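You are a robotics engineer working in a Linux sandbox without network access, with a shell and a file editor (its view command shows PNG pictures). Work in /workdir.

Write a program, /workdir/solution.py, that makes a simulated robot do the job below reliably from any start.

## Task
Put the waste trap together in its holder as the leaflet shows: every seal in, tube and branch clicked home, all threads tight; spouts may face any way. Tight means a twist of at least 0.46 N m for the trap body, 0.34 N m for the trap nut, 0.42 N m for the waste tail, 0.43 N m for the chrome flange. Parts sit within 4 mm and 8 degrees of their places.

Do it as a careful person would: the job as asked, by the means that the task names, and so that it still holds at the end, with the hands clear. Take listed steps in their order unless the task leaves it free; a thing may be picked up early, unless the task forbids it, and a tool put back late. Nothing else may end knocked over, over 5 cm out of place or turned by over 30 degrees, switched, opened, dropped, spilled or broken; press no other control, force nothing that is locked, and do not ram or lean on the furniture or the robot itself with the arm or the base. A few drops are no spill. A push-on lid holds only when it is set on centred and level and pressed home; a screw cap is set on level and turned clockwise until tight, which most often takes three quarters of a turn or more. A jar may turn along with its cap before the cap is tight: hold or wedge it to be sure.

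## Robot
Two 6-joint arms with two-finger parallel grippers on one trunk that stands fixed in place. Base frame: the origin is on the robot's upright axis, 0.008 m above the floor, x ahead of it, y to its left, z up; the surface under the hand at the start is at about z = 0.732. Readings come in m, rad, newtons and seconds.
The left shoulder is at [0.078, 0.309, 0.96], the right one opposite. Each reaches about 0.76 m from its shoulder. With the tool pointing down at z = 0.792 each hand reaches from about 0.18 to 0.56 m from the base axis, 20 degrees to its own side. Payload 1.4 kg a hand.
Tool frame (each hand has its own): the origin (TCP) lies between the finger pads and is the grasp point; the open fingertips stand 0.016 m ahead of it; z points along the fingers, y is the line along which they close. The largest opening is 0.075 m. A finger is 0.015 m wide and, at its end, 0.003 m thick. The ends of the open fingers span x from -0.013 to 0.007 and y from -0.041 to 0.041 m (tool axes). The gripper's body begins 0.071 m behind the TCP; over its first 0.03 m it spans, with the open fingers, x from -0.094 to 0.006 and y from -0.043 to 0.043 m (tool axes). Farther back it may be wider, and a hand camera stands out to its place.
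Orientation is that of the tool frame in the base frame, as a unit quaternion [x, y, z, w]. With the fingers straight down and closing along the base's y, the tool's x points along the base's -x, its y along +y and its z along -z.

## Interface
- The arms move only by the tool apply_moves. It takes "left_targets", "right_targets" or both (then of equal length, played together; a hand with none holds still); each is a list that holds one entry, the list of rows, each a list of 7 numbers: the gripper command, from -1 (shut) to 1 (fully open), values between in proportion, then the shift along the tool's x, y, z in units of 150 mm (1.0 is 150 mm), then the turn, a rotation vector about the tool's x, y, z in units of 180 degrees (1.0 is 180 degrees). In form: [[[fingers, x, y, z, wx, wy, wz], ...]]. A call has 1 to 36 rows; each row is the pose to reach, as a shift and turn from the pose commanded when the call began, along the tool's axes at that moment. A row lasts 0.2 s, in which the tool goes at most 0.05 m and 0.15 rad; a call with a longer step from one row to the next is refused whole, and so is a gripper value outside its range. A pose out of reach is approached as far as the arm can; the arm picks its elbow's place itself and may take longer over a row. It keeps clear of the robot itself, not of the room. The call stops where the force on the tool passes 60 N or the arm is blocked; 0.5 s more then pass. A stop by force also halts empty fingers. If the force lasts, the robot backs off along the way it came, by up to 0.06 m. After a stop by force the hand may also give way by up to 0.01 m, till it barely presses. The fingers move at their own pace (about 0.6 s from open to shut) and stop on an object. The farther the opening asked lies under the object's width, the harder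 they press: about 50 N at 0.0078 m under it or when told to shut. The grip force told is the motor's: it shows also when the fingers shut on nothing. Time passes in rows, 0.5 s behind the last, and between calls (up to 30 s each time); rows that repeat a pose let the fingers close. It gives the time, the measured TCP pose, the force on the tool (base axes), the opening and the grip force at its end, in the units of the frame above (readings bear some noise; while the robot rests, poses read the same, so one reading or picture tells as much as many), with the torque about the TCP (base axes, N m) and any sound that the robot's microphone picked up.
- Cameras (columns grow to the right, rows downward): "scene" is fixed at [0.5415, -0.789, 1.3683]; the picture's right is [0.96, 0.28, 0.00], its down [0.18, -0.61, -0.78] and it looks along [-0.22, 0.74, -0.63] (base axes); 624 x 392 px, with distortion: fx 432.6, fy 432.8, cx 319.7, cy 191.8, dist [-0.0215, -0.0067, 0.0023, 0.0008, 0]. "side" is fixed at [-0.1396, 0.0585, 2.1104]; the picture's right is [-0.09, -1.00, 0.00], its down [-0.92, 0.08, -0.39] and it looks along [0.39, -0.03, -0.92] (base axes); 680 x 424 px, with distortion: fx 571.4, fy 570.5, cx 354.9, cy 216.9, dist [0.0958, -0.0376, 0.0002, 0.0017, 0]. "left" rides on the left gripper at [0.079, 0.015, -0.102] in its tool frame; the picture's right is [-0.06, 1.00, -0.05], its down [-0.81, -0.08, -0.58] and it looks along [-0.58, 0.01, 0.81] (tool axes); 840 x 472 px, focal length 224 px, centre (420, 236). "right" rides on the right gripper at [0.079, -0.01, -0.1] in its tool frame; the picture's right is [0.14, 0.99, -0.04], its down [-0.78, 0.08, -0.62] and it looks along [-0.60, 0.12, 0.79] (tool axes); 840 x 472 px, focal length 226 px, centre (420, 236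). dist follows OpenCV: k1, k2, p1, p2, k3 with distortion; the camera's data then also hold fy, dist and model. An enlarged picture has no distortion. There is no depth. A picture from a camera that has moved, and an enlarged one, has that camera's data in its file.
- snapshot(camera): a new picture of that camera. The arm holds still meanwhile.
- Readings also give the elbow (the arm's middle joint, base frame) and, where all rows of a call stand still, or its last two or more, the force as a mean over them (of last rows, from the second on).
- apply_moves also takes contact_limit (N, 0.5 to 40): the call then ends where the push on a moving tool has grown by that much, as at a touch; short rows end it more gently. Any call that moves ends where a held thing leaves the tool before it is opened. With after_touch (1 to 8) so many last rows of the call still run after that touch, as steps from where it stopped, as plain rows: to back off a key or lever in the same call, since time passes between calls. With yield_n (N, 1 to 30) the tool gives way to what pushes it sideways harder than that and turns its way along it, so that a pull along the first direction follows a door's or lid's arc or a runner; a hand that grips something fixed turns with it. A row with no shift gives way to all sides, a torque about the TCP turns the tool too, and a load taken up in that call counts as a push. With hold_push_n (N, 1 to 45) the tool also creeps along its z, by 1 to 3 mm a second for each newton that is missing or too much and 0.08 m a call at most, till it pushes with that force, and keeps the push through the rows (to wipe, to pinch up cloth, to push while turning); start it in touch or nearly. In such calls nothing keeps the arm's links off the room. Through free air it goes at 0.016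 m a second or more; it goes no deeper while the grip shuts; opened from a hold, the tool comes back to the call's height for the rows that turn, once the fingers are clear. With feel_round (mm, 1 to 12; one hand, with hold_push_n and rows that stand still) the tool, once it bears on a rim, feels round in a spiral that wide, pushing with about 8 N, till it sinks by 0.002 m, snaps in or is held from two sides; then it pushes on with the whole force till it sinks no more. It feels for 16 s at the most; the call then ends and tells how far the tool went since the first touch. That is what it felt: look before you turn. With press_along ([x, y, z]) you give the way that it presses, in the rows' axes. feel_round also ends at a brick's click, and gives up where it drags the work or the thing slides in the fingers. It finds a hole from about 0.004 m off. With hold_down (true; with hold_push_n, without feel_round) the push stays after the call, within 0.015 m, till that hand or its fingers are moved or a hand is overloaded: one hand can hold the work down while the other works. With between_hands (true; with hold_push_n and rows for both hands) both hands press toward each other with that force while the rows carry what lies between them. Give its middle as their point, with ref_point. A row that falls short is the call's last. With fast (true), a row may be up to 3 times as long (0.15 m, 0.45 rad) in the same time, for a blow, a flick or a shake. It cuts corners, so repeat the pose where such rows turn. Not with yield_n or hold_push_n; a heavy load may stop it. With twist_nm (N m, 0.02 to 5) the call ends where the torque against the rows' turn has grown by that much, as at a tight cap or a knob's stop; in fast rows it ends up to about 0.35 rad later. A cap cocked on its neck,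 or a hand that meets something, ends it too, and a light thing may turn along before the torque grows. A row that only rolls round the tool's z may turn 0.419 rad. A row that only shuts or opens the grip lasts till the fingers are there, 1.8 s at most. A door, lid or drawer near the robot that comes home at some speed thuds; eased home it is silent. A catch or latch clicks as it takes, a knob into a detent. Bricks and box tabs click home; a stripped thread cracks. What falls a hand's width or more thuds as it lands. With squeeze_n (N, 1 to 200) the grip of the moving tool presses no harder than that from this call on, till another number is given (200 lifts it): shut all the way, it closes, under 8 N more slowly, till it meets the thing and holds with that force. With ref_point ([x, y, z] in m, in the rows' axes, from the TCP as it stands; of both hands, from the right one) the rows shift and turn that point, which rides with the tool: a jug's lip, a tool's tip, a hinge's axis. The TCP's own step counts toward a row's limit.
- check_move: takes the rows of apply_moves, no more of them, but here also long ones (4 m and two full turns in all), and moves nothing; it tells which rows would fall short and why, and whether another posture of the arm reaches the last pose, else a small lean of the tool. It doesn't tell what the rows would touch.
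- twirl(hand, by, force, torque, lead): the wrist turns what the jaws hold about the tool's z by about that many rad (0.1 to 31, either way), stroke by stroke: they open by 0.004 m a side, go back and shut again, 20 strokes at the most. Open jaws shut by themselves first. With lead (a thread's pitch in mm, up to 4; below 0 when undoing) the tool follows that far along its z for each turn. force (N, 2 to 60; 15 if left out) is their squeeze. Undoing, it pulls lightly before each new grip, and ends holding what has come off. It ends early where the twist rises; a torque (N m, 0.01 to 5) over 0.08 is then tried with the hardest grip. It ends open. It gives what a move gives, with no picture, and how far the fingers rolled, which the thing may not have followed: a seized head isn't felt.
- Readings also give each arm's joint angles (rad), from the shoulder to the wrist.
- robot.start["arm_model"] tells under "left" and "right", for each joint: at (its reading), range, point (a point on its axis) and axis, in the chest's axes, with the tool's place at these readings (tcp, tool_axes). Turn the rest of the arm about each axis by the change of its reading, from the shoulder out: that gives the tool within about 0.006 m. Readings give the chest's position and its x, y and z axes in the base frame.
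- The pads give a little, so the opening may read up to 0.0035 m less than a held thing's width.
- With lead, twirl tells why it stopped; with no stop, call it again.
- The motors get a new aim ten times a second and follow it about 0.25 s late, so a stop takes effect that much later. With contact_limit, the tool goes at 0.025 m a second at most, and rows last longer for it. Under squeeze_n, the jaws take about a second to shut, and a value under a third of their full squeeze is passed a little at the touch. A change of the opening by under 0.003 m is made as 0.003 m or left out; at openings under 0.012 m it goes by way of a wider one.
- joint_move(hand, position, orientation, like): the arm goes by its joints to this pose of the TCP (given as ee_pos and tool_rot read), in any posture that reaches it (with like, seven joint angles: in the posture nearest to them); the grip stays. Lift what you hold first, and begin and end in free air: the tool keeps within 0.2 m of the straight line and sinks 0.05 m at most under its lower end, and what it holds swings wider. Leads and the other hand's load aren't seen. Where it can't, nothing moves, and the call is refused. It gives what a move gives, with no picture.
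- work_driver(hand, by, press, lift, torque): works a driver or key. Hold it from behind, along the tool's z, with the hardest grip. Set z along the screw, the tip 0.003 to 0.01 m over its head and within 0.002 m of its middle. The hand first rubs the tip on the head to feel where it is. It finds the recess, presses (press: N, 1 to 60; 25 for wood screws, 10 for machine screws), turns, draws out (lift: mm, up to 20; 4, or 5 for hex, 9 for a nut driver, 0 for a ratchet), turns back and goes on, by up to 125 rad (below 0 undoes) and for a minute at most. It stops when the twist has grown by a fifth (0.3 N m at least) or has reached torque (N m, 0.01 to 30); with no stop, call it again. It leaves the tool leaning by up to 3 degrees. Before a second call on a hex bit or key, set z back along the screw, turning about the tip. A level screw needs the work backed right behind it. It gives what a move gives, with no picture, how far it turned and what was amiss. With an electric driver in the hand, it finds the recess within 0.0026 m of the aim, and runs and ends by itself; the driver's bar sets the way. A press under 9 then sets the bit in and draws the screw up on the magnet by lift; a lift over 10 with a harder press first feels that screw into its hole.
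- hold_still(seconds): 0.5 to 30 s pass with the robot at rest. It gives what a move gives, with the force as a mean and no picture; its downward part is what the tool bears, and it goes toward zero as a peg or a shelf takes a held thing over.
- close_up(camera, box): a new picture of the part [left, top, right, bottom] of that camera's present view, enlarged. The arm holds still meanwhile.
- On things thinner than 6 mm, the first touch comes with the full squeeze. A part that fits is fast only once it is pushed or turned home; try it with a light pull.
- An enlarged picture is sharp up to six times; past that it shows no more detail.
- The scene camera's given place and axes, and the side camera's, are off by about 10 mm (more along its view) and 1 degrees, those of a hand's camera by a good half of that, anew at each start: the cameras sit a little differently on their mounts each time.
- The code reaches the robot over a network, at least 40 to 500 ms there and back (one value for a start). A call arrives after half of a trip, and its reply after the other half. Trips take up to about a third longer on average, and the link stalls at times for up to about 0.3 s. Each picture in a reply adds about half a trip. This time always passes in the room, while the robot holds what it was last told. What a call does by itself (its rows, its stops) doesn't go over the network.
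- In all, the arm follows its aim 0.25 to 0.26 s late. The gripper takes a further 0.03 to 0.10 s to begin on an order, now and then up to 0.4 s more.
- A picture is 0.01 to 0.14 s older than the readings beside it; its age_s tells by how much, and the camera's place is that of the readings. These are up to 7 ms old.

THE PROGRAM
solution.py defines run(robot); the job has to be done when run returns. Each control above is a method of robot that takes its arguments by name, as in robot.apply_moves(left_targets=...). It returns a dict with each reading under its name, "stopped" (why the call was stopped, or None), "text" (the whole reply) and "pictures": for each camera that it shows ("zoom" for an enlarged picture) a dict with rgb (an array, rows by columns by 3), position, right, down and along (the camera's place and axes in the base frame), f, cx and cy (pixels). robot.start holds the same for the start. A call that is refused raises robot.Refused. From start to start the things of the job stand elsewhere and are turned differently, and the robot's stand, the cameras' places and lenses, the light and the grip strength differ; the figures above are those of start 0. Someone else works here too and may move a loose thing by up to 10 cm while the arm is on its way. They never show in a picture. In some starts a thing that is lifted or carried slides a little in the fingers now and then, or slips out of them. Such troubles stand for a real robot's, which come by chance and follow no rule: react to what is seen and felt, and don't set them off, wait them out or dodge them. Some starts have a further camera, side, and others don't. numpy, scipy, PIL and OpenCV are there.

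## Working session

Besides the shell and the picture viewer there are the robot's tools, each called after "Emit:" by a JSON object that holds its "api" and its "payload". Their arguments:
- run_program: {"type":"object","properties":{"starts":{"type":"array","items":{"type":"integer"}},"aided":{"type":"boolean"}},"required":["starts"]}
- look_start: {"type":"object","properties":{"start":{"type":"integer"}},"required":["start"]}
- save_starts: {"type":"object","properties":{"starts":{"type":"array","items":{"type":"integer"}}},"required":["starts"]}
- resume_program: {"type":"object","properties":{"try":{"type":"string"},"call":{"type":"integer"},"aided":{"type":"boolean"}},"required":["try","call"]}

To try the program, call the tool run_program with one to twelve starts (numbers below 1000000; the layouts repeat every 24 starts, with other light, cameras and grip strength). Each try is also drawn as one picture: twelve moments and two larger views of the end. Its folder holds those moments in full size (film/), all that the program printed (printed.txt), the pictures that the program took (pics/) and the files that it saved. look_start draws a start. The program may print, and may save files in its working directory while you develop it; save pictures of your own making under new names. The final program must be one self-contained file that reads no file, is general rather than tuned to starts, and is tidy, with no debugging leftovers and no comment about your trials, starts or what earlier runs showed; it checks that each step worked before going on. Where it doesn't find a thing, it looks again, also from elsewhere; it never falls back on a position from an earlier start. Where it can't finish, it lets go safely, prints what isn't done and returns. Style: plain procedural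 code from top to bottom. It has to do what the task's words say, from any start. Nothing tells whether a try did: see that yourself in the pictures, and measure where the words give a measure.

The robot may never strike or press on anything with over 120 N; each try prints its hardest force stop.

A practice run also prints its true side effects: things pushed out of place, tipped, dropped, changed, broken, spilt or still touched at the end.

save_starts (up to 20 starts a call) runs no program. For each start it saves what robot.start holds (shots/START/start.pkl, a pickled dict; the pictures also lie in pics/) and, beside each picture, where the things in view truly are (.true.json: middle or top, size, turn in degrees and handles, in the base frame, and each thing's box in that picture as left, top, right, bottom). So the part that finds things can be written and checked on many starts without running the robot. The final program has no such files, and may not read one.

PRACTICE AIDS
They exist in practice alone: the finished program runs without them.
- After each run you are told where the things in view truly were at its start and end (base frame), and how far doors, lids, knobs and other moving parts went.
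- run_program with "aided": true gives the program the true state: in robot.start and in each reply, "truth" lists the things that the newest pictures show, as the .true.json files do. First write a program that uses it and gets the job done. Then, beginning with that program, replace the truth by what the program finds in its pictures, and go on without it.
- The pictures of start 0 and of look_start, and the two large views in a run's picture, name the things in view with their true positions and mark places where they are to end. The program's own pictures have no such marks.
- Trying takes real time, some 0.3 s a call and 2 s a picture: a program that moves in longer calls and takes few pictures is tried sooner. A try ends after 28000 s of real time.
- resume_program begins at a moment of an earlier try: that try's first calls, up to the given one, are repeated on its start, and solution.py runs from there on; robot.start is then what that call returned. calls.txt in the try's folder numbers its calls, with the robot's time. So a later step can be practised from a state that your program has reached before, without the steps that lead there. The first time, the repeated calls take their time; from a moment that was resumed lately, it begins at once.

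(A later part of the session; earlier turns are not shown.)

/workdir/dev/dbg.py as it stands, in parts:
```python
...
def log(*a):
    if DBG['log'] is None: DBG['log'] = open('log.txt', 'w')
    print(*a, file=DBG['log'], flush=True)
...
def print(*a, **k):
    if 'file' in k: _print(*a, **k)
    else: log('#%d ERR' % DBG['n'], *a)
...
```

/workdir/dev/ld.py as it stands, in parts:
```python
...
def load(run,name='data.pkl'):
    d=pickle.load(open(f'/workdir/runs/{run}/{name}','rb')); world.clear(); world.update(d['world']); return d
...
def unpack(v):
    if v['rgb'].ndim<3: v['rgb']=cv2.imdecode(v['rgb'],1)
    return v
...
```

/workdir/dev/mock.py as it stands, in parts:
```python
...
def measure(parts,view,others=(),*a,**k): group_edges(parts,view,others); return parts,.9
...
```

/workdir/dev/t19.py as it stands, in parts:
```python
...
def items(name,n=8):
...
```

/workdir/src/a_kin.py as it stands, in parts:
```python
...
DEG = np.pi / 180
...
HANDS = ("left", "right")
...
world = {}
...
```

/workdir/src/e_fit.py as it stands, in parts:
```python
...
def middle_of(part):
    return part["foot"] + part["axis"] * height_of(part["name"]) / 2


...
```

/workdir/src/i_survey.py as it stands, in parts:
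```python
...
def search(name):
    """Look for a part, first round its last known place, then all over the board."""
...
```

```bash
cd /workdir; for r in 045_start74 045_start133 043_start77; do echo == $r; awk '/RESULT red pipe/{f=1} f{print} /RESULT yellow/{f=0}' runs/$r/log.txt | grep -v -E 'settle|CHECKPOINT' | cut -c1-150 | head -60; done
```

```text
== 045_start74
RESULT red pipe seal T [1.0, 2.0, -2.0] t11 ct0 seat 43.5 t 490 06:08:36
#235 PICK yellow slip ring left lean 20 0 t 490
#241 picked gap 38.3 off [-0.8, 0.1, 0.5] [0.0, 0.0, -0.0]
#243 joint [0.2, -3.2, 33.5] 0 F [0.0, -0.0, -0.0] ax [0.6, 0.2] T [-1.0, -3.0, 34.0] t1 ct0
#249 joint [0.3, -1.7, 8.7] 1 F [1.0, -1.0, 0.0] ax [0.6, 0.4] T [0.0, -2.0, 9.0] t1 ct0
#254 joint [1.4, -2.2, 10.8] 1 F [1.0, -1.0, 0.0] ax [0.6, 0.3] T [1.0, -2.0, 11.0] t2 ct0
#256 joint [-0.0, -0.7, 10.3] 1 F [2.0, 0.0, -1.0] ax [0.5, 0.2] T [-1.0, -1.0, 11.0] t2 ct0
    press aim -2.6 at 3.9 aside 0.9 push 0.0 [-0.3, -0.4, 1.3] T [-1.0, -1.0, 5.0] t1 ct0
    press aim -3.1 at 3.3 aside 2.3 push 1.8 [-2.0, 0.6, 2.5] T [0.0, -2.0, 5.0] t1 ct0
    press aim -3.7 at 3.2 aside 2.1 push 3.5 [-0.8, 0.2, 4.4] T [-1.0, -2.0, 4.0] t1 ct0
    press aim -3.8 at 3.1 aside 2.0 push 5.4 [-1.4, 0.5, 7.3] T [-1.0, -2.0, 4.0] t1 ct0
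    press aim -3.9 at 2.9 aside 2.7 push 7.2 [-0.8, 0.3, 9.2] T [-1.0, -2.0, 4.0] t0 ct0
#266 started? 0 [1.8, 3.8] askew 1 T [-1.0, -2.0, 4.0] t0 ct0 T [1.0, 2.0, -2.0] t9 ct0
#272 joint [1.4, 0.6, 7.3] 1 F [0.0, -0.0, -0.0] ax [0.4, 0.2] T [1.0, 1.0, 8.0] t1 ct0
#274 joint [-0.8, 1.1, 8.8] 1 F [1.0, 1.0, 0.0] ax [0.5, 0.3] T [-1.0, 1.0, 9.0] t1 ct0
#277 joint [-0.1, 0.1, 11.9] 1 F [-0.0, -0.0, 1.0] ax [0.4, 0.3] T [-1.0, 0.0, 12.0] t1 ct0
    press aim -2.2 at 4.3 aside 1.7 push 0.0 [-2.0, 1.0, 1.8] T [0.0, -2.0, 5.0] t1 ct0
    press aim -2.7 at 3.9 aside 2.0 push 1.7 [-1.9, 0.7, 3.6] T [0.0, -3.0, 5.0] t1 ct0
    press aim -3.1 at 3.6 aside 2.1 push 3.5 [-1.6, -0.1, 6.2] T [0.0, -2.0, 4.0] t1 ct0
    press aim -3.4 at 3.4 aside 2.7 push 5.3 [-2.1, 1.5, 7.8] T [0.0, -3.0, 4.0] t0 ct0
    press aim -3.6 at 3.5 aside 2.4 push 7.2 [-0.6, -0.1, 8.9] T [0.0, -3.0, 4.0] t1 ct0
#285 started? 1 [2.2, 3.6] askew 2 T [0.0, -3.0, 4.0] t1 ct0 T [1.0, 2.0, -2.0] t9 ct0
#290 joint [-0.8, -1.1, 11.3] 1 F [-0.0, 1.0, -0.0] ax [0.5, 0.3] T [-1.0, -1.0, 12.0] t1 ct0
#292 joint [-0.1, -0.3, 11.2] 1 F [0.0, 0.0, -1.0] ax [0.5, 0.3] T [-1.0, 0.0, 12.0] t1 ct0
    press aim -2.1 at 4.6 aside 4.4 push 0.0 [-1.1, 0.3, 5.1] T [1.0, -3.0, 4.0] t2 ct1
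    press aim -2.4 at 3.7 aside 2.5 push 1.8 [-2.3, 1.5, 5.4] T [1.0, -3.0, 5.0] t1 ct0
    press aim -3.3 at 3.9 aside 3.0 push 3.5 [-0.9, -0.1, 6.7] T [0.0, -3.0, 5.0] t1 ct0
    press aim -3.1 at 3.8 aside 3.1 push 5.4 [-1.3, 1.5, 7.6] T [0.0, -3.0, 5.0] t1 ct0
    press aim -3.2 at 3.7 aside 3.6 push 7.3 [-1.3, -0.6, 9.9] T [0.0, -3.0, 4.0] t1 ct0
#302 started? 2 [1.7, 4.4] askew 1 T [0.0, -2.0, 4.0] t1 ct0 T [1.0, 2.0, -2.0] t8 ct0
#306 joint [-2.7, 1.9, 6.1] 13 F [0.0, 0.0, 0.0] ax [0.9, -0.0] T [-3.0, 2.0, 7.0] t13 ct0
    press aim -0.6 at 5.5 aside 10.5 push 0.0 [-2.2, 0.1, 4.2] T [0.0, -3.0, 5.0] t4 ct5
    press aim -1.5 at 5.7 aside 8.6 push 1.6 [0.5, -0.2, 5.2] T [0.0, -3.0, 4.0] t3 ct4
    press aim -1.3 at 5.1 aside 7.4 push 3.6 [-2.4, 0.3, 5.4] T [0.0, -3.0, 5.0] t3 ct3
    press aim -1.9 at 3.0 aside 2.1 push 5.3 [-2.3, 1.4, 7.8] T [-1.0, -2.0, 3.0] t2 ct1
    press aim -4.0 at 2.4 aside 1.7 push 6.6 [-0.7, -0.3, 9.2] T [-2.0, -2.0, 3.0] t3 ct0
#319 started? 3 [1.8, 3.2] askew 3 T [-2.0, -2.0, 3.0] t3 ct0 T [0.0, 1.0, -3.0] t9 ct0
#321 ERR Mishap: the yellow slip ring would not start on the dip tube.
#331 on trap red pipe seal [0.5, -4.1] 9 0.54 oh -1000.0 T [0.0, 0.0, -3.0] t9 ct0
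RESULT red pipe seal T [0.0, 0.0, -3.0] t9 ct0 seat 43.5 t 598 06:13:00
#331 PICK yellow slip ring left lean 20 0 t 598
#343 picked gap 37.5 off [1.2, 0.4, 4.6] [0.7, -0.4, -0.3]
#345 joint [0.2, -2.2, 29.5] 2 F [1.0, -0.0, 1.0] ax [0.6, 0.2] T [-2.0, -2.0, 31.0] t2 ct0
#349 joint [-0.5, 1.4, 12.1] 1 F [1.0, -0.0, -0.0] ax [0.7, 0.2] T [-1.0, 1.0, 13.0] t1 ct0
#354 joint [0.6, -0.0, 8.3] 0 F [-0.0, 0.0, -0.0] ax [0.7, 0.3] T [0.0, 0.0, 9.0] t1 ct0
    press aim -3.0 at 3.5 aside 4.0 push 0.0 [-2.8, 0.8, 2.1] T [2.0, 0.0, 3.0] t0 ct1
    press aim -3.5 at 3.2 aside 5.0 push 1.7 [-0.3, 0.3, 2.1] T [1.0, -1.0, 3.0] t2 ct2
    press aim -3.8 at -1.1 aside 2.6 push 3.6 [-1.6, 2.2, 4.9] T [0.0, -1.0, 0.0] t1 ct0
    press aim -7.0 at -1.9 aside 1.6 push 4.3 [-0.9, 0.2, 6.1] T [0.0, -1.0, -1.0] t0 ct0
    press aim -7.0 at -2.1 aside 1.2 push 5.7 [-1.8, 0.4, 6.6] T [0.0, -1.0, -1.0] t0 ct0
    press aim -7.0 at -7.2 aside 0.5 push 7.0 [0.4, -0.5, 7.4] T [0.0, -1.0, -6.0] t0 ct0
#364 started? 0 [1.6, -4.9] askew 2 T [0.0, -1.0, -6.0] t0 ct0 T [0.0, 0.0, -11.0] t0 ct0
    press aim -11.9 at -4.7 aside 1.4 push 0.0 [-1.9, 0.5, 2.8] T [0.0, -1.0, -7.0] t2 ct1
    press aim -11.7 at -5.7 aside 0.4 push 2.0 [-2.8, 1.6, 4.6] T [1.0, -1.0, -7.0] t2 ct1
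    press aim -12.7 at -5.9 aside 0.7 push 3.6 [-0.9, 0.7, 6.2] T [0.0, -1.0, -7.0] t1 ct0
    press aim -12.9 at -10.0 aside 0.8 push 5.4 [-1.6, 1.9, 6.9] T [1.0, 0.0, -11.0] t2 ct0
    press aim -17.0 at -15.1 aside 0.9 push 6.2 [0.0, -0.2, 8.2] T [1.0, -1.0, -17.0] t1 ct0
    press aim -22.1 at -21.2 aside 0.8 push 6.7 [-1.7, 0.6, 7.1] T [0.0, 0.0, -22.0] t2 ct0
    press aim -28.2 at -26.2 aside 0.8 push 6.9 [-0.6, 0.2, 8.2] T [0.0, 0.0, -27.0] t2 ct0
    press aim -33.2 at -34.9 aside 0.7 push 7.5 [-0.7, 0.3, 6.0] T [0.0, 0.0, -36.0] t1 ct0
== 045_start133
RESULT red pipe seal T [0.0, -1.0, -4.0] t14 ct0 seat 43.5 t 457 06:08:06
#242 PICK yellow slip ring right lean 40 0 t 457
#250 picked gap 38.4 off [1.0, -0.4, -4.3] [-0.7, 0.0, 0.6]
#252 joint [-1.3, -2.0, 33.1] 1 F [0.0, 0.0, 0.0] ax [0.3, -0.8] T [-1.0, -2.0, 33.0] t0 ct0
#254 joint [-0.1, -0.3, 11.6] 1 F [-0.0, -0.0, 0.0] ax [0.2, -0.7] T [0.0, 0.0, 11.0] t0 ct0
    press aim -1.8 at 3.8 aside 1.8 push 0.0 [-1.9, -0.7, -0.5] T [2.0, 1.0, 4.0] t1 ct0
    press aim -3.2 at 3.8 aside 2.3 push 1.5 [-0.1, -1.0, 1.6] T [2.0, 1.0, 3.0] t1 ct0
    press aim -3.2 at 2.2 aside 2.7 push 3.4 [0.6, -0.4, 2.4] T [3.0, 1.0, 2.0] t1 ct0
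    press aim -4.8 at 1.1 aside 3.2 push 4.9 [0.2, -0.3, 4.9] T [3.0, 1.0, 0.0] t1 ct0
    press aim -5.9 at 0.6 aside 3.6 push 6.5 [-1.1, -1.1, 8.3] T [3.0, 2.0, 0.0] t1 ct0
#262 started? 0 [3.4, -0.2] askew 0 T [3.0, 2.0, 0.0] t1 ct0 T [-1.0, 0.0, -6.0] t9 ct0
#266 joint [0.8, 1.4, 9.5] 1 F [-0.0, -0.0, -0.0] ax [0.2, -0.5] T [0.0, 1.0, 9.0] t1 ct0
#271 joint [0.0, 0.1, 13.2] 1 F [1.0, 1.0, -0.0] ax [0.3, -0.6] T [0.0, 0.0, 13.0] t1 ct0
#274 joint [0.3, 0.1, 9.0] 1 F [-2.0, -0.0, 0.0] ax [0.3, -0.6] T [0.0, 0.0, 9.0] t1 ct0
    press aim -2.1 at 1.8 aside 2.4 push 0.0 [-1.0, -0.8, -0.6] T [2.0, 2.0, 2.0] t1 ct0
    press aim -5.2 at 1.1 aside 3.1 push 1.0 [2.0, 1.2, 2.2] T [3.0, 2.0, 0.0] t1 ct0
    press aim -5.9 at 0.8 aside 4.1 push 2.7 [0.7, -0.4, 5.6] T [3.0, 2.0, 0.0] t0 ct0
    press aim -6.2 at 0.5 aside 4.0 push 4.6 [0.0, -0.4, 5.2] T [4.0, 2.0, 0.0] t0 ct0
    press aim -6.5 at 0.5 aside 4.5 push 6.4 [0.0, -1.0, 7.0] T [4.0, 3.0, 0.0] t0 ct0
#282 started? 1 [4.6, -0.1] askew 0 T [4.0, 3.0, 0.0] t0 ct0 T [-1.0, 0.0, -6.0] t9 ct0
#286 joint [-0.0, -1.0, 7.6] 0 F [0.0, 0.0, 1.0] ax [0.2, -0.5] T [0.0, -1.0, 8.0] t0 ct0
    press aim -3.1 at 3.1 aside 1.7 push 0.0 [-1.4, -1.0, 0.2] T [1.0, 1.0, 3.0] t1 ct0
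    press aim -3.9 at 1.9 aside 2.0 push 1.7 [-1.4, -0.6, 2.7] T [2.0, 1.0, 2.0] t1 ct0
    press aim -5.1 at 0.4 aside 3.1 push 3.2 [-0.5, -0.4, 2.3] T [3.0, 2.0, 0.0] t0 ct0
    press aim -6.6 at 0.4 aside 4.1 push 4.7 [0.9, 0.1, 7.3] T [3.0, 1.0, 0.0] t0 ct0
    press aim -6.6 at -0.2 aside 4.7 push 6.6 [-1.6, -0.9, 7.9] T [3.0, 2.0, -1.0] t1 ct0
#295 started? 2 [3.2, -0.2] askew 1 T [4.0, 2.0, 0.0] t1 ct0 T [0.0, 0.0, -7.0] t9 ct0
#298 joint [-2.8, -2.5, 8.0] 12 F [1.0, 0.0, 1.0] ax [0.9, -0.3] T [-2.0, -2.0, 8.0] t11 ct0
    press aim -6.5 at 0.0 aside 4.6 push 0.0 [-1.4, -0.4, 1.5] T [5.0, 3.0, 0.0] t0 ct0
    press aim -7.0 at 0.2 aside 5.2 push 1.8 [-0.7, 0.2, 2.8] T [5.0, 2.0, 0.0] t0 ct0
    press aim -6.8 at 0.3 aside 4.6 push 3.7 [0.4, -0.4, 4.2] T [5.0, 2.0, 0.0] t0 ct0
    press aim -6.7 at 0.5 aside 5.0 push 5.6 [0.4, 0.1, 5.6] T [5.0, 2.0, 0.0] t1 ct0
    press aim -6.5 at 0.3 aside 5.0 push 7.6 [0.5, -0.5, 7.7] T [5.0, 3.0, -1.0] t3 ct0
#311 started? 3 [2.2, -0.2] askew 2 T [5.0, 3.0, 0.0] t3 ct0 T [0.0, 0.0, -7.0] t9 ct0
#313 ERR Mishap: the yellow slip ring would not start on the dip tube.
#323 on trap red pipe seal [0.2, -7.2] 8 0.6 oh -1000.0 T [-1.0, 0.0, -7.0] t9 ct0
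RESULT red pipe seal T [-1.0, 0.0, -7.0] t9 ct0 seat 43.5 t 554 06:11:59
#323 PICK yellow slip ring right lean 40 0 t 554
#336 picked gap 37.5 off [6.1, -0.0, 1.3] [0.0, 0.1, -0.0]
#338 joint [-0.7, -1.4, 34.4] 1 F [-2.0, -1.0, -0.0] ax [0.3, -0.6] T [-1.0, -1.0, 34.0] t1 ct0
#341 joint [0.3, -0.5, 7.5] 1 F [2.0, 2.0, 0.0] ax [0.2, -0.6] T [0.0, -1.0, 7.0] t0 ct0
    press aim -4.2 at 0.9 aside 1.7 push 0.0 [0.1, 0.0, 0.1] T [1.0, 0.0, 0.0] t0 ct0
    press aim -6.1 at -0.5 aside 2.0 push 1.4 [-1.1, -0.7, 2.1] T [2.0, 0.0, -1.0] t0 ct0
    press aim -7.0 at -0.9 aside 1.6 push 2.9 [-1.7, 0.0, 3.7] T [1.0, 0.0, -1.0] t0 ct0
    press aim -7.0 at -1.4 aside 1.5 push 4.5 [-0.6, -0.1, 5.4] T [1.0, 0.0, -2.0] t1 ct0
    press aim -7.0 at -4.3 aside 0.3 push 6.1 [-0.5, 0.6, 4.0] T [1.0, 1.0, -5.0] t3 ct0
    press aim -7.0 at -9.4 aside 0.3 push 6.8 [0.7, 1.3, 6.1] T [1.0, 1.0, -10.0] t3 ct0
#350 started? 0 [1.3, -9.5] askew 3 T [1.0, 0.0, -10.0] t3 ct0 T [0.0, -1.0, -14.0] t3 ct0
    press aim -16.5 at -10.0 aside 4.6 push 0.0 [1.1, 0.0, 2.6] T [1.0, 1.0, -11.0] t1 ct2
    press aim -17.0 at -11.1 aside 3.0 push 1.7 [-1.2, -0.3, 2.8] T [1.0, 1.0, -12.0] t1 ct1
    press aim -18.1 at -13.3 aside 0.0 push 3.3 [-1.3, -1.8, 4.0] T [1.0, 0.0, -14.0] t0 ct0
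    press aim -20.3 at -17.5 aside 0.5 push 4.7 [-1.0, -0.1, 4.0] T [1.0, 0.0, -19.0] t1 ct0
    press aim -24.5 at -23.7 aside 0.6 push 5.4 [0.0, 0.7, 5.2] T [1.0, 1.0, -25.0] t1 ct0
    press aim -30.7 at -29.3 aside 0.9 push 5.6 [-0.4, 0.2, 5.4] T [1.0, 1.0, -31.0] t1 ct0
    press aim -36.3 at -35.6 aside 0.5 push 6.0 [-1.6, -1.1, 6.1] T [0.0, 0.0, -37.0] t1 ct0
    press aim -38.2 at -37.0 aside 0.1 push 6.2 [-1.3, 1.1, 6.5] T [1.0, 1.0, -38.0] t1 ct0
#361 on trap yellow slip ring [0.1, -37.8] 1 0.58 oh -1000.0 T [1.0, 1.0, -38.0] t1 ct0
RESULT yellow slip ring T [1.0, 1.0, -38.0] t1 ct0 seat 38.5 t 599 06:14:08
== 043_start77
RESULT red pipe seal T [1.0, 0.0, -4.0] t14 ct0 seat 43.5 t 435 04:24:29
#222 PICK yellow slip ring left lean 35 0 t 435
#229 picked gap 38.8 off [0.9, -0.6, -0.6] [0.5, 1.0, -0.3]
#231 joint [0.4, -3.8, 30.6] 0 F [-2.0, 1.0, -1.0] ax [0.5, 0.2] T [1.0, -4.0, 30.0] t0 ct0
#234 joint [0.2, 0.2, 8.8] 1 F [1.0, -2.0, 2.0] ax [0.5, 0.3] T [0.0, 0.0, 9.0] t1 ct0
    press aim -2.2 at 4.4 aside 2.0 push 0.0 [0.4, 0.4, -0.5] T [2.0, -2.0, 5.0] t1 ct0
    press aim -2.6 at 3.3 aside 2.7 push 1.8 [-0.4, 0.2, 2.2] T [2.0, -2.0, 3.0] t1 ct0
    press aim -3.7 at 1.2 aside 3.2 push 3.4 [-1.3, 0.1, 3.6] T [1.0, -2.0, 2.0] t0 ct0
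    press aim -5.8 at 1.0 aside 2.3 push 4.7 [-0.7, 0.3, 5.2] T [2.0, -2.0, 1.0] t1 ct0
    press aim -6.0 at -0.0 aside 2.4 push 6.5 [-2.4, 0.5, 6.4] T [2.0, -2.0, 0.0] t1 ct0
#242 started? 0 [1.8, 0.1] askew 0 T [2.0, -2.0, 0.0] t1 ct0 T [1.0, 0.0, -7.0] t7 ct0
#246 joint [1.5, 1.6, 10.8] 1 F [-1.0, -0.0, 0.0] ax [0.7, 0.3] T [2.0, 1.0, 11.0] t1 ct0
#251 joint [-0.6, 0.1, 9.8] 1 F [-1.0, 1.0, -0.0] ax [0.8, 0.2] T [0.0, 0.0, 10.0] t1 ct0
    press aim -3.2 at 1.4 aside 0.6 push 0.0 [1.1, -0.3, -0.3] T [1.0, -1.0, 1.0] t1 ct0
    press aim -5.6 at 0.5 aside 1.7 push 1.3 [-3.4, 0.8, 2.1] T [1.0, 0.0, 0.0] t1 ct0
    press aim -6.5 at 0.9 aside 2.1 push 2.9 [-1.2, 0.1, 3.5] T [2.0, -2.0, 0.0] t1 ct0
    press aim -6.1 at 0.4 aside 3.2 push 4.9 [-3.2, 0.9, 6.7] T [3.0, -2.0, 0.0] t1 ct0
    press aim -6.6 at 0.4 aside 3.5 push 6.7 [-2.9, 1.4, 9.9] T [3.0, -2.0, 0.0] t0 ct0
#261 started? 1 [2.2, -0.1] askew 0 T [3.0, -2.0, 0.0] t0 ct0 T [1.0, 0.0, -7.0] t7 ct0
#265 joint [0.4, -0.1, 8.6] 1 F [-0.0, -0.0, 0.0] ax [0.7, 0.3] T [1.0, -1.0, 9.0] t1 ct0
    press aim -3.0 at 0.8 aside 1.6 push 0.0 [-0.1, -0.1, 0.6] T [2.0, -2.0, 1.0] t0 ct0
    press aim -6.2 at 0.3 aside 2.3 push 1.0 [1.6, -0.6, 2.3] T [3.0, -2.0, 0.0] t1 ct0
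    press aim -6.7 at -0.2 aside 2.3 push 2.8 [-2.6, 0.8, 3.7] T [3.0, -2.0, 0.0] t0 ct0
    press aim -7.0 at 0.1 aside 2.5 push 4.5 [-0.8, 0.0, 6.3] T [3.0, -2.0, 0.0] t0 ct0
    press aim -6.9 at -0.2 aside 2.7 push 6.5 [-1.1, 0.3, 9.1] T [3.0, -2.0, 0.0] t0 ct0
#273 started? 2 [0.7, 0.2] askew 0 T [1.0, -1.0, 0.0] t0 ct0 T [1.0, 0.0, -7.0] t7 ct0
#278 joint [-3.5, 1.5, 8.8] 13 F [2.0, -1.0, 0.0] ax [0.8, 0.2] T [-3.0, 1.0, 9.0] t13 ct0
    press aim -6.3 at 0.3 aside 5.0 push 0.0 [-2.7, 1.3, 2.2] T [6.0, -3.0, 0.0] t1 ct0
    press aim -6.7 at 0.6 aside 5.5 push 1.8 [-0.9, 0.3, 4.4] T [7.0, -3.0, 0.0] t1 ct0
    press aim -6.4 at 0.6 aside 5.1 push 3.8 [1.0, 0.5, 5.6] T [6.0, -3.0, 0.0] t1 ct0
    press aim -6.4 at 0.9 aside 5.2 push 5.7 [0.1, 0.1, 6.5] T [6.0, -3.0, 0.0] t1 ct0
    press aim -6.1 at 0.4 aside 5.5 push 7.6 [0.4, 0.5, 9.4] T [7.0, -3.0, 0.0] t1 ct0
#292 started? 3 [2.0, 0.6] askew 0 T [3.0, -2.0, 0.0] t1 ct0 T [0.0, 1.0, -7.0] t6 ct0
#294 ERR Mishap: the yellow slip ring would not start on the dip tube.
#304 on trap red pipe seal [0.9, -8.0] 6 0.72 oh -1000.0 T [0.0, 1.0, -7.0] t6 ct0
RESULT red pipe seal T [0.0, 1.0, -7.0] t6 ct0 seat 43.5 t 526 04:27:24
#304 PICK yellow slip ring left lean 35 0 t 526
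#316 picked gap 37.7 off [3.3, -1.0, 0.9] [-2.3, 0.0, 1.7]
#318 joint [6.9, -3.3, 29.9] 1 F [-1.0, 1.0, -1.0] ax [0.4, 0.3] T [7.0, -4.0, 30.0] t2 ct0
#320 joint [-0.2, -0.1, 9.4] 0 F [0.0, -0.0, 1.0] ax [0.4, 0.3] T [0.0, 0.0, 9.0] t0 ct0
    press aim -2.7 at 0.5 aside 2.1 push 0.0 [-0.6, 0.4, 0.2] T [2.0, -1.0, 1.0] t0 ct0
    press aim -6.5 at -0.2 aside 2.1 push 0.9 [-0.2, 0.1, 1.6] T [2.0, -1.0, 0.0] t0 ct0
    press aim -7.0 at -0.5 aside 1.7 push 2.6 [0.2, 0.8, 3.1] T [1.0, -1.0, -1.0] t0 ct0
    press aim -7.0 at -1.0 aside 1.6 push 4.3 [0.7, -0.4, 4.5] T [1.0, -1.0, -1.0] t0 ct0
    press aim -7.0 at -1.4 aside 1.0 push 5.9 [-2.2, 0.8, 7.8] T [1.0, -1.0, -2.0] t0 ct0
    press aim -7.0 at -4.4 aside 0.7 push 7.5 [-0.2, 0.6, 7.9] T [0.0, -1.0, -5.0] t1 ct0
#330 started? 0 [0.4, -4.7] askew 1 T [0.0, -1.0, -5.0] t1 ct0 T [0.0, 1.0, -10.0] t1 ct0
    press aim -11.7 at -4.9 aside 2.0 push 0.0 [-1.2, 0.4, 0.7] T [1.0, -1.0, -5.0] t0 ct0
    press aim -11.9 at -5.3 aside 1.7 push 1.9 [0.8, 0.3, 3.3] T [1.0, -1.0, -6.0] t1 ct0
    press aim -12.3 at -5.8 aside 2.3 push 3.6 [-0.7, 0.9, 5.5] T [1.0, 0.0, -6.0] t1 ct0
    press aim -12.8 at -6.5 aside 1.8 push 5.4 [-0.5, -0.3, 7.0] T [0.0, -1.0, -7.0] t1 ct0
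    press aim -13.5 at -7.5 aside 1.6 push 7.1 [-0.5, 0.4, 7.9] T [0.0, -1.0, -8.0] t1 ct0
    press aim -14.5 at -12.3 aside 0.8 push 8.7 [-1.0, -1.0, 7.1] T [1.0, -1.0, -13.0] t1 ct0
    press aim -19.3 at -18.3 aside 0.6 push 9.3 [1.2, 0.1, 8.4] T [0.0, -1.0, -19.0] t1 ct0
    press aim -25.3 at -26.7 aside 2.0 push 9.6 [1.2, -0.6, 8.3] T [0.0, -1.0, -28.0] t1 ct0
    press aim -33.7 at -32.7 aside 1.0 push 9.2 [0.5, -0.2, 8.1] T [0.0, -1.0, -33.0] t0 ct0
    press aim -39.0 at -37.9 aside 1.5 push 9.5 [-0.4, -0.1, 11.8] T [1.0, -1.0, -39.0] t0 ct0
#343 on trap yellow slip ring [0.4, -38.0] 0 0.64 oh -1000.0 T [0.0, 0.0, -38.0] t0 ct0
RESULT yellow slip ring T [0.0, 0.0, -38.0] t0 ct0 seat 38.5 t 569 04:29:14
```

```bash
cd /workdir; cat > dev/u18.py <<'E'
import sys,re,glob,collections
st=collections.defaultdict(list); errs=collections.Counter()
for run in sys.argv[1:]:
  for f in sorted(glob.glob(f'runs/{run}_start*/log.txt')):
    name=None;n=0
    for l in open(f):
        m=re.search(r'PICK (.*) (left|right)',l)
        if m:name=m.group(1)
        if 'started?' in l:n+=1
        if 'ERR' in l: errs[l.split('ERR')[1].strip()[:80]]+=1
        if l.startswith('RESULT') and n and name in l: st[name].append(n);n=0
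for k,v in st.items(): print(k,''.join(str(min(x,9)) for x in v))
for k,v in errs.most_common(): print(v,k)
E
python3 dev/u18.py 043 045; grep -h -B12 -A8 'does not stand' runs/045_start135/log.txt | grep -v settle | cut -c1-170
```

```text
trap body 21111111112111111112111
dip tube 11111111111111111111111
yellow slip ring 11122451221141211354115
trap nut 11111111111111111111111
hose branch 11111111111111111111111
blue washer 11111111111111311111111
waste tail 11111111111111111111111
overflow collar 11611113111111111111111
chrome flange 11111111111111141111111
basin stopper 11111111111111111111111
23 The trap is put together.
5 Mishap: the waste tail slipped out of the fingers.
5 Mishap: the dip tube is not where it was.
4 Mishap: the black cup seal is nowhere to be seen.
3 Mishap: the dip tube slipped out of the fingers.
3 Mishap: the hose branch is not where it was.
3 Mishap: the black cup seal is not where it was.
3 Mishap: the yellow slip ring would not start on the dip tube.
2 Mishap: the overflow collar is not where it was.
2 Mishap: the chrome flange is not where it was.
2 Mishap: the basin stopper is not where it was.
2 Mishap: the grasp missed the black cup seal.
1 Mishap: the grasp missed the dip tube.
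1 Mishap: the hose branch slipped out of the fingers.
1 Mishap: the orange sink seal does not sit in its place.
1 Mishap: the red pipe seal slipped out of the fingers.
1 Mishap: the overflow collar cannot be gripped as planned.
1 Mishap: the orange sink seal cannot be gripped as planned.
1 Stopped: the black cup seal could not be fitted. Not done: black cup seal, trap 
1 Mishap: the grasp missed the red pipe seal.
1 Mishap: the overflow collar slipped out of the fingers.
1 Mishap: the grasp missed the orange sink seal.
1 Mishap: the basin stopper slipped out of the fingers.
1 Mishap: the basin stopper does not sit in its place.
1 Mishap: the waste tail is not where it was.
1 Mishap: the chrome flange slipped out of the fingers.
1 Mishap: the trap does not stand as it did.
1 Mishap: the dip tube is nowhere to be seen.
1 Mishap: the waste tail cannot be gripped as planned.
1 Mishap: the grasp missed the overflow collar.
#405 TEXT stopped in row 22 (left hand): the torque grew by the amount asked; the commanded pose is now the measured one
  stroke 23..-62 turned 909 twist 0.02 [0.3, 1.2, 3.4] 38.4 STOP T [1.0, 0.0, -12.0] t1 ct1 yaws [-96.0, 96.0]
    proof -12.9 0.31 [-1.1, -0.7, 3.8] T [-0.0, 0.0, -12.0] t0 ct0 yaws [-97.0, 95.0]
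    proof -14.6 0.57 [1.1, -0.8, 7.0] T [0.0, -1.0, -12.0] t0 ct0 yaws [-97.0, 94.0]
    proof -16.9 0.68 [-1.6, -1.3, 7.6] T [0.0, 0.0, -12.0] t0 ct0 yaws [-97.0, 94.0]
    proof -18.5 1.00 [-1.1, -0.8, 5.5] T [0.0, -1.0, -12.0] t0 ct0 yaws [-97.0, 94.0]
RESULT waste tail T [0.0, -1.0, -12.0] t0 ct0 seat 12 t 952 06:23:40
CHECKPOINT 413 waste tail
#413 PICK overflow collar right lean 40 0 t 952
#423 picked gap 50.1 off [-1.9, 0.5, 0.7] [0.4, 0.2, -0.3]
#425 ERR Mishap: the trap does not stand as it did.
#443 PICK overflow collar left lean 35 0 t 1025
#451 picked gap 49.7 off [1.8, 0.0, 0.8] [-0.2, 0.3, 0.1]
#453 joint [-3.4, 3.5, 27.4] 10 F [-1.0, 2.0, 0.0] ax [1.3, 0.1] T [-5.0, 5.0, 26.0] t10 ct0
#455 joint [-2.6, 3.0, 8.9] 10 F [-0.0, 1.0, 1.0] ax [1.3, 0.1] T [-5.0, 4.0, 7.0] t10 ct0
#462 started? 0 [0.5, -6.7] askew 0 T [-1.0, 0.0, -7.0] t1 ct0 T [-0.0, -1.0, -12.0] t0 ct0
```

```bash
cd /workdir; ls runs/045_start135/m | grep -E '^(42[3-9]|43[0-9]|44[0-3]|453|455)' | cut -d_ -f1 | uniq -c; cat dev/ov.py; python3 dev/ov.py 2 0.8 045_start135:425,453
```

```text
      1 423
      2 425
      1 427
     49 437
     49 443
      2 453
      2 455
# overlays: ov.py cols scale run:n[,n..] ...
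exec(open('/workdir/dev/ld.py').read())
ims=[];lab=[]
for a in sys.argv[3:]:
    run,ns=a.split(':'); world.update(pickle.load(open(sorted(glob.glob(f'/workdir/runs/{run}/ck*.pkl'))[0],'rb'))[1])
    for n in ns.split(','):
        im=None; l=run[4:]+':'+n
        for f in sorted(glob.glob(f'/workdir/runs/{run}/m/{int(n):03d}_*.pkl'),key=lambda f:int(f.split('_')[-1][:-4]))[:2]:
            d=pickle.load(open(f,'rb')); v=unpack(d['view']); im=draw(v,d['after'],d['others'],im,col=(255,0,0) if im is None else (0,0,255)); l+=' %.2f'%d['share']
        ims.append(im); lab.append(l)
mont('/workdir/dev/a.png',ims,int(sys.argv[1]),float(sys.argv[2]),lab)
```

View /workdir/dev/a.png

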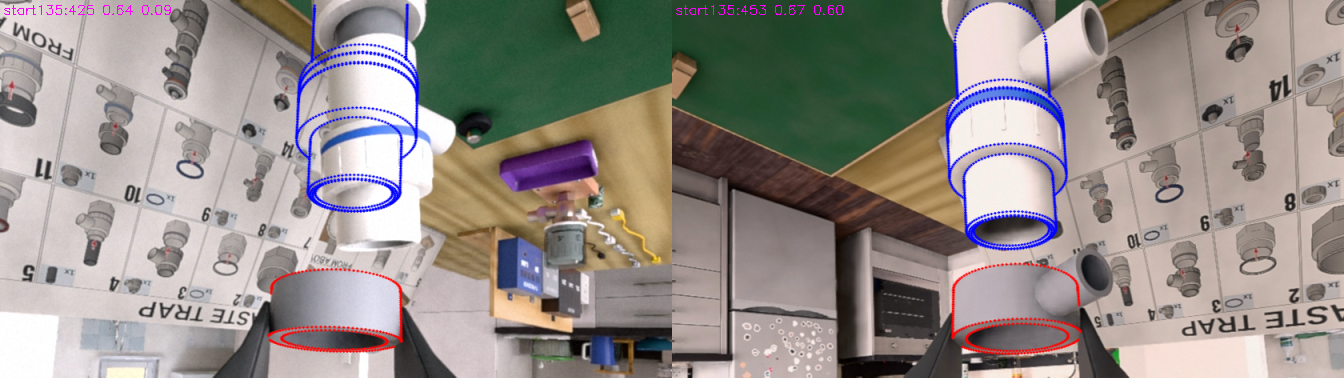

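```bash
cd /workdir; cat src/e_fit.py; cat dev/ld.py
```

```text
def section(name):
    return np.array(SECTIONS[name], float) * MM


def height_of(name):
    return section(name)[:, 1].max()


def radius_of(name):
    return section(name)[:, 0].max()


def solid(name, foot, axis=UP):
    return dict(name=name, foot=np.array(foot, float), axis=np.array(axis, float), spout=np.zeros(3))


def middle_of(part):
    return part["foot"] + part["axis"] * height_of(part["name"]) / 2


def top_of(part):
    return part["foot"] + part["axis"] * height_of(part["name"])


def extent(part):
    """The heights of a part's lowest and highest points."""
    radii, heights = section(part["name"]).T
    levels, spreads = part["foot"][2] + heights * part["axis"][2], radii * np.hypot(*part["axis"][:2])
    return (levels - spreads).min(), (levels + spreads).max()


def is_lying(part):
    return abs(part["axis"][2]) < 0.7


def turned_over(part):
    return dict(part, foot=top_of(part), axis=-part["axis"])


def across_axes(axis):
    first = unit(np.cross(axis, [0.6, 0.8, 0.0] if abs(axis[2]) > 0.5 else UP))
    return first, np.cross(axis, first)


def box_around(part, margin):
    first, second = across_axes(part["axis"])
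    angles = np.arange(8)[:, None] * np.pi / 4
    rim = (radius_of(part["name"]) + margin) * (np.cos(angles) * first + np.sin(angles) * second)
    return part["foot"] + np.r_[rim - margin * part["axis"], rim + (height_of(part["name"]) + margin) * part["axis"]]


def cylinders_of(part):
    """Cylinders (foot, axis, radius, length) that enclose a part and its spout."""
    shapes = [(part["foot"], part["axis"], radius_of(part["name"]), height_of(part["name"]))]
    if part["spout"].any():
        height, radius, reach = SPOUTS[part["name"]]
        shapes.append((part["foot"] + height * part["axis"] + 0.02 * part["spout"], part["spout"], radius, reach - 0.02))
    return shapes


def cylinder_distance(points, foot, axis, radius, length):
    offset = points - foot
    along = offset @ axis
    out = np.sqrt(np.maximum(np.einsum("...i,...i", offset, offset) - along ** 2, 0)) - radius
    beyond = np.abs(along - length / 2) - length / 2
    return np.hypot(np.maximum(out, 0), np.maximum(beyond, 0)) + np.minimum(np.maximum(out, beyond), 0)


# ---------------------------------------------------------------- fitting a part's edges to a picture

def inside_part(part, points):
    filled = world.setdefault("filled", {})
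    if part["name"] not in filled:
        corners = np.int32(np.round(section(part["name"]) / (0.1 * MM)))
        filled[part["name"]] = cv2.erode(cv2.fillPoly(np.zeros((800, 400), np.uint8), [corners + 2], 1), np.ones((5, 5))) > 0
    offset = points - part["foot"]
    height = offset @ part["axis"]
    radius = np.sqrt(np.maximum((offset ** 2).sum(-1) - height ** 2, 0))
    return filled[part["name"]][np.clip(height * 1e4 + 2.5, 0, 799).astype(int), np.clip(radius * 1e4 + 2.5, 5, 399).astype(int)]


def behind_hand(view, points):
    position, axes, _ = arm_at(view["hand"], view["q"])
    start = (points - position) @ axes
    way = (view["place"] - position) @ axes - start
    half = view["gap"] / 2
    pieces = [[(0, -side, 0, -half), (0, side, 0.35, half + 0.009), (1, 0, 0, 0.008), (0, 0, 1, 0.017), (-1, 0, 1, 0.019)]
              for side in (-1, 1)]
    pieces.append([(0, 0, 1, -0.055), (1, 0, 0, 0.014), (0, 1, 0, 0.07), (0, -1, 0, 0.07), (-1, 0, 0, 0.1)])
    hidden = np.zeros(len(points), bool)
    for planes in map(np.array, pieces):
        slope = way @ planes[:, :3].T
        meet = (planes[:, 3] - start @ planes[:, :3].T) / np.where(np.abs(slope) < 1e-9, 1e-9, slope)
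        hidden |= np.where(slope < 0, meet, 0).max(1) < np.where(slope >= 0, meet, 1).min(1)
    return hidden


def in_picture(view, points, border=3):
    pixels = project(view, points)
    return ((pixels > border) & (pixels < np.array(view["rgb"].shape[1::-1]) - 1 - border)).all(-1)


def visible_edges(part, view, others=(), spacing=1.5 * MM):
    """Points on the part's rims and flanks that the view can show, and the edges' directions there."""
    corners, axis = section(part["name"]), part["axis"]
    eye = view["place"] - part["foot"]
    toward = unit(eye - (eye @ axis) * axis)
    sideways, points, directions = np.cross(axis, toward), [], []
    for (radius, height), (next_radius, next_height) in zip(corners, np.roll(corners, -1, axis=0)):
        if radius > 0:
            angles = np.linspace(0, 2 * np.pi, int(2 * np.pi * radius / spacing), endpoint=False)[:, None]
            points.append(height * axis + radius * (np.cos(angles) * toward + np.sin(angles) * sideways))
            directions.append(np.cos(angles) * sideways - np.sin(angles) * toward)
        if radius == next_radius > 0 and next_height - height > 2.5 * MM and eye @ toward > 1.5 * radius:
            heights = np.arange(height + spacing / 4, next_height, spacing / 2)[:, None]
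            cos = radius / (eye @ toward)
            for side in (-1, 1):
                points.append(heights * axis + radius * (cos * toward + side * np.sqrt(1 - cos ** 2) * sideways))
                directions.append(axis + 0 * heights)
    points, directions = part["foot"] + np.concatenate(points), np.concatenate(directions)
    keep = in_picture(view, points) & ~behind_hand(view, points)
    points, directions = points[keep], directions[keep]
    lengths = np.r_[np.arange(0.5, 12, 0.7), np.arange(12, 90, 1.5)][:, None, None] * MM
    sight = points + lengths * unit(view["place"] - points)
    keep = ~np.any([inside_part(thing, sight).any(0) for thing in (part, *others)], axis=0)
    return points[keep], directions[keep]


def edge_normals(view, points, directions):
    along = unit(project(view, points + 0.1 * MM * directions) - project(view, points))
    return along[..., ::-1] * [1, -1]


def edge_tensor(rgb, blur):
    """Products of the colour gradients, (xx, xy, yy) per pixel, in units of the picture's grain."""
    smooth = cv2.GaussianBlur(np.float32(rgb), (0, 0), blur)
    dx, dy = cv2.Scharr(smooth, -1, 1, 0) / 32, cv2.Scharr(smooth, -1, 0, 1) / 32
    tensor = np.stack([(dx * dx).sum(-1), (dx * dy).sum(-1), (dy * dy).sum(-1)], -1)
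    return tensor / np.float32(4 * np.median(tensor[::3, ::3, 0] + tensor[::3, ::3, 2]) + 2.0)


def edge_strength(tensor, normals):
    x, y = normals[..., 0], normals[..., 1]
    across = tensor[..., 0] * x * x + 2 * tensor[..., 1] * x * y + tensor[..., 2] * y * y
    along = tensor[..., 0] + tensor[..., 2] - across
    return np.maximum(np.sqrt(np.maximum(across, 0)) - 1.5 * np.sqrt(np.maximum(along, 0)), 0)


def nearest_edges(view, pixels, normals, reach):
    """For each point, how many pixels along its normal the likeliest edge lies, and how clear that is."""
    if "tensor" not in view:
        view["tensor"] = edge_tensor(view["rgb"], 0.9)
    steps = np.arange(-np.ceil(reach) - 1, np.ceil(reach) + 1.5, 0.5)
    spots = np.float32(pixels[:, None] + steps[:, None] * normals[:, None])
    strength = edge_strength(cv2.remap(view["tensor"], spots, None, cv2.INTER_LINEAR), normals[:, None])
    before, here, after = strength[:, :-2], strength[:, 1:-1], strength[:, 2:]
    clear = np.where((here >= before) & (here > after), here / (here + 2), 0)
    rows, best = np.arange(len(pixels)), (clear * np.exp(-0.7 * (steps[1:-1] / reach) ** 2)).argmax(1)
    before, here, after = before[rows, best], here[rows, best], after[rows, best]
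    return steps[1:-1][best] + 0.25 * np.clip((after - before) / np.maximum(2 * here - before - after, 1e-6), -1, 1), clear[rows, best]


def pixels_per_metre(view, point):
    return view["f"] / ((point - view["place"]) @ view["axes"][:, 2])


def moved(part, shift, rotation=np.zeros(3), pivot=None):
    pivot, matrix = middle_of(part) if pivot is None else pivot, turn(rotation)
    return dict(part, foot=pivot + shift + matrix @ (part["foot"] - pivot), axis=matrix @ part["axis"], spout=matrix @ part["spout"])


def edge_maps(view, shrink):
    """For twelve directions, how much clearer than its surroundings an edge is at each pixel of the shrunk picture."""
    small = cv2.resize(view["rgb"], None, fx=shrink, fy=shrink, interpolation=cv2.INTER_AREA)
    tensor, maps = edge_tensor(small, 0.8), []
    for angle in np.arange(12) * np.pi / 12:
        strength = edge_strength(tensor, np.float32([np.cos(angle), np.sin(angle)]))
        strength = strength / (strength + 2)
        maps.append(cv2.GaussianBlur(strength, (0, 0), 0.8) - cv2.GaussianBlur(strength, (0, 0), 5))
    return maps


def direction_bins(view, points, directions):
    normals = edge_normals(view, points, directions)
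    return np.round(np.arctan2(normals[..., 1], normals[..., 0]) * 12 / np.pi).astype(int) % 12


def rough_shift(view, points, directions, sideways, depth):
    """The shift of some edges, within the limits across and along the view, that best covers the picture's edges."""
    if len(points) < 10:
        return np.zeros(3)
    centre = points.mean(0)
    shrink = min(1.0, 2000 / pixels_per_metre(view, centre))
    reach = int(sideways * shrink * pixels_per_metre(view, centre)) + 1
    maps = [np.pad(one, reach + 40) for one in edge_maps(view, shrink)]
    last_pixel = np.array(maps[0].shape[::-1]) - 2 * reach - 1
    bins, offsets = direction_bins(view, points, directions), np.arange(-reach, reach + 1)
    likely = 1 - 0.2 * (offsets[:, None] ** 2 + offsets ** 2) / reach ** 2
    line, best = unit(centre - view["place"]), (-np.inf, np.zeros(3))
    for farther in np.linspace(-depth, depth, 2 * int(depth / (0.012 * np.linalg.norm(centre - view["place"]))) + 3):
        pixels = np.round((project(view, points + farther * line) + 0.5) * shrink - 0.5).astype(int) + 40
        total = np.zeros_like(likely)
        for (column, row), direction in zip(np.clip(pixels, 0, last_pixel), bins):
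            total += maps[direction][row:row + len(offsets), column:column + len(offsets)]
        total *= likely * (1 - 0.1 * (farther / depth) ** 2)
        row, column = np.unravel_index(total.argmax(), total.shape)
        if total.max() > best[0]:
            there = centre + farther * line
            across = view["axes"][:, :2] @ offsets[[column, row]] / (shrink * pixels_per_metre(view, there))
            best = (total.max(), farther * line + across)
    return best[1]


def fit_edges(sightings, pivot, shift_spread, tilt_spread, reaches=(1.5, 1.0, 0.7, 0.5, 0.4), finder=nearest_edges):
    """Shift and turn about the pivot that bring edges (view, points, directions) onto those in the pictures.

    The third result is the share of the edges that were found.
    """
    spread, total = np.r_[np.broadcast_to(shift_spread, 3), np.broadcast_to(tilt_spread, 3)], np.zeros(6)
    sightings = [sighting for sighting in sightings if len(sighting[1]) >= 10]
    if not sightings:
        return total[:3], total[3:], 0.0
    for reach in reaches:
        matrix, slopes, misses, weights = turn(total[3:]), [], [], []
        for view, points, directions in sightings:
            levers, scale = (points - pivot) @ matrix.T, pixels_per_metre(view, pivot)
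            points = pivot + total[:3] + levers
            pixels, normals = project(view, points), edge_normals(view, points, directions @ matrix.T)
            miss, clear = finder(view, pixels, normals, max(reach * MM * scale, 1.0 + reach))
            slope = np.transpose([((project(view, points + 1e-5 * e) - pixels) * normals).sum(1) * 1e5 for e in np.eye(3)])
            blur = max(0.35 * reach * MM * scale, 0.5)
            slopes.append(np.c_[slope, np.cross(levers, slope)] / blur)
            misses.append(miss / blur)
            weights.append(clear)
        slopes, misses, weights, step = np.concatenate(slopes), np.concatenate(misses), np.concatenate(weights), np.zeros(6)
        for _ in range(4):
            weighted = slopes * (0.3 * weights / (1 + (misses - slopes @ step) ** 2) ** 2)[:, None]
            step = np.linalg.solve(weighted.T @ slopes + np.diag(spread ** -2.0), weighted.T @ misses - total / spread ** 2)
        total += step
    return total[:3], total[3:], float(np.mean(np.minimum(2 * weights, 1) * (np.abs(misses - slopes @ step) < 1.5)))


def group_edges(parts, view, others, spacing=1.5 * MM):
    edges = [visible_edges(part, view, [p for p in (*parts, *others) if p is not part], spacing) for part in parts]
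    return np.concatenate([e[0] for e in edges]), np.concatenate([e[1] for e in edges])


def refine(parts, views, others=(), shift_spread=5 * MM, tilt_spread=0.5 * DEG, **options):
    """Move a rigid group of parts onto the edges in the views. Returns it and the share of its edges that were found."""
    pivot = middle_of(parts[-1])
    sightings = [(view, *group_edges(parts, view, others)) for view in views]
    shift, rotation, share = fit_edges(sightings, pivot, shift_spread, tilt_spread, **options)
    return [moved(part, shift, rotation, pivot) for part in parts], share


def measure(parts, view, others=(), sideways=8 * MM, depth=8 * MM, tilt_spread=0.5 * DEG):
    """Find a rigid group of parts near where it is expected in a view."""
    shift = rough_shift(view, *group_edges(parts, view, others, 2 * MM), sideways, depth)
    return refine([moved(part, shift) for part in parts], [view], others, tilt_spread=tilt_spread)
import glob,pickle,sys,os
for _f in sorted(glob.glob('/workdir/src/[a-y]_*.py')): exec(compile(open(_f).read(),_f,'exec'))
np.set_printoptions(precision=3,suppress=True,linewidth=200)
def load(run,name='data.pkl'):
    d=pickle.load(open(f'/workdir/runs/{run}/{name}','rb')); world.clear(); world.update(d['world']); return d
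def mont(out,ims,cols,sc=1,labels=None):
    ims=[cv2.resize(i,None,fx=sc,fy=sc,interpolation=cv2.INTER_AREA) for i in ims]
    H=max(i.shape[0] for i in ims);W=max(i.shape[1] for i in ims)
    g=np.zeros((-(-len(ims)//cols)*H,cols*W,3),np.uint8)
    for k,i in enumerate(ims):
        y,x=k//cols*H,k%cols*W; g[y:y+i.shape[0],x:x+i.shape[1]]=i
        cv2.putText(g,str(labels[k] if labels else k),(x+3,y+14),0,.45,(255,0,255),1)
    cv2.imwrite(out,g[:,:,::-1])
def draw(view,parts,others=(),im=None,col=(255,0,0),rad=1):
    im=view['rgb'].copy() if im is None else im
    P,_=group_edges(parts,view,others)
    for u in project(view,P): cv2.circle(im,(int(round(u[0]*16)),int(round(u[1]*16))),rad*16 if rad else 6,col,-1,cv2.LINE_AA,4)
    return im
def tsolid(t):
    c=np.array([*t['centre'][:2],t['foot_top_z'][0]])
    if t['name'] in('trap body','hose branch','overflow collar'): c=c-heading(t['yaw']*DEG)*(t['size'][0]-t['size'][1])/2
    return solid(t['name'],c)
def unpack(v):
    if v['rgb'].ndim<3: v['rgb']=cv2.imdecode(v['rgb'],1)
    return v
sys.path.insert(0,'/workdir/dev'); import truth as TR, time
def survey_data(s):
    d=load(f'008_start{s}'); f=pickle.load(open(f'/workdir/runs/008_start{s}/fit.pkl','rb'))
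    for h in HANDS: world[h]['fit']=f[h]
    T=TR.truth(s); T.update(d['truth'])
    return [locate_camera(unpack(v)) for v in d['views']],T
def rigid(A,B,scale=False):
    a,b=A.mean(0),B.mean(0); U,S,Vt=np.linalg.svd((B-b).T@(A-a)); D=np.eye(len(a)); D[-1,-1]=np.linalg.det(U@Vt); R=U@D@Vt
    k=(S*np.diag(D)).sum()/((A-a)**2).sum() if scale else 1
    return k*R,b-k*R@a
def top_map(views,parts,area=None):
    area=world['board']['area'] if area is None else area; z=board_height()+.014
    w=view_weights(views,area,z)**2; w/=w.sum(0)+1e-6; im=np.uint8(sum(a[...,None]*from_above(v,v['rgb'],area,z) for v,a in zip(views,w)))
    u=lambda p:tuple(int(x) for x in np.round((p[:2]-area[0])/CELL)[::-1])
    for p in parts:
        if abs(p['axis'][2])>.7: cv2.circle(im,u(p['foot']),int(radius_of(p['name'])/CELL)+2,(255,0,255),1)
        else: cv2.line(im,u(p['foot']),u(p['foot']+p['axis']*height_of(p['name'])),(255,0,0),2)
        if p['spout'].any(): cv2.line(im,u(p['foot']),u(p['foot']+.05*p['spout']),(255,0,0),2)
        if 'bar' in p: cv2.line(im,u(p['foot']-.035*p['bar']),u(p['foot']+.035*p['bar']),(255,0,0),1)
        cv2.putText(im,p['name'].split()[0 if p['name'] in RINGS else -1][:4]+'%.0f'%(100*p.get('score',0)),u(middle_of(p)+[.045,-.035,0]),0,.5,(255,255,0),1)
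    return im
def found(s):
    world.clear(); world.update(pickle.load(open(f'/workdir/runs/008_start{s}/world.pkl','rb')))
    world['bars']=[p for p in world['parts'].values() if p['name'] in RINGS]
    for h in HANDS: world[h]['load']=None
```

```bash
cd /workdir; cat > dev/u19.py <<'E'
exec(open('/workdir/dev/ld.py').read())
run='045_start135'
world.update(pickle.load(open(f'/workdir/runs/{run}/ck413.pkl','rb'))[1])
for h in HANDS: print(h,np.round(world[h]['fit'],1))
f=sorted(glob.glob(f'/workdir/runs/{run}/m/425_*.pkl'))[-1]; d=pickle.load(open(f,'rb')); v=unpack(d['view'])
for a in ((.012,.01),(.02,.02),(.03,.03)):
    t=time.time(); o,s=measure(d['before'],v,d['others'],*a,1*DEG); print(a,s,np.round((middle_of(o[-1])-middle_of(d['before'][-1]))*1e3,1),time.time()-t)
# all stack shifts
import collections
for run in sorted(glob.glob('/workdir/runs/04[35]_start*')):
    big=[]
    for f in sorted(glob.glob(run+'/m/*.pkl')):
        d=pickle.load(open(f,'rb'))
        if 'args' in d and len(d['args'][0])==3 and abs(d['args'][0][0]-.012)<1e-9:
            sh=(middle_of(d['after'][-1])-middle_of(d['before'][-1]))*1e3
            if np.linalg.norm(sh)>8 or d['share']<.33: big.append((f.split('/')[-1].split('_')[0],np.round(sh).astype(int).tolist(),round(float(d['share']),2)))
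    print(run.split('/')[-1],big)
E
python3 dev/u19.py
```

```text
left [ 1.1  1.  -1.   2.  -0.6  1.4  2.1 -2.1  0.8  0.2  0.2  1.   0.4  2.3  2.8]
right [  0.5   1.2  -1.1  -0.1   1.6  -0.    9.4  -4.4 -13.7   0.2  -0.5  -0.2  -0.    2.3   3.1]
(0.012, 0.01) 0.09614828686121364 [ -2.7   7.9 -13.8] 0.17225384712219238
(0.02, 0.02) 0.1660280122910884 [-0.7 22.6  9. ] 0.1565697193145752
(0.03, 0.03) 0.1660280122910884 [-0.7 22.6  9. ] 0.25870490074157715
043_start116 []
043_start29 []
043_start56 []
043_start67 []
043_start68 []
043_start74 []
043_start75 []
043_start77 []
043_start80 [('469', [-1, 0, 1], 0.3)]
043_start87 []
043_start89 []
043_start91 [('563', [0, 1, 0], 0.31)]
045_start120 []
045_start121 []
045_start122 []
045_start124 [('380', [2, 8, 0], 0.66), ('433', [-4, -11, -1], 0.58), ('524', [-5, -10, 0], 0.51)]
045_start129 [('681', [9, -8, 0], 0.43)]
045_start131 []
045_start132 []
045_start133 []
045_start134 [('321', [1, 0, 0], 0.33), ('560', [1, 0, 0], 0.33)]
045_start135 [('425', [-3, 8, -14], 0.09)]
045_start136 []
045_start74 []
```

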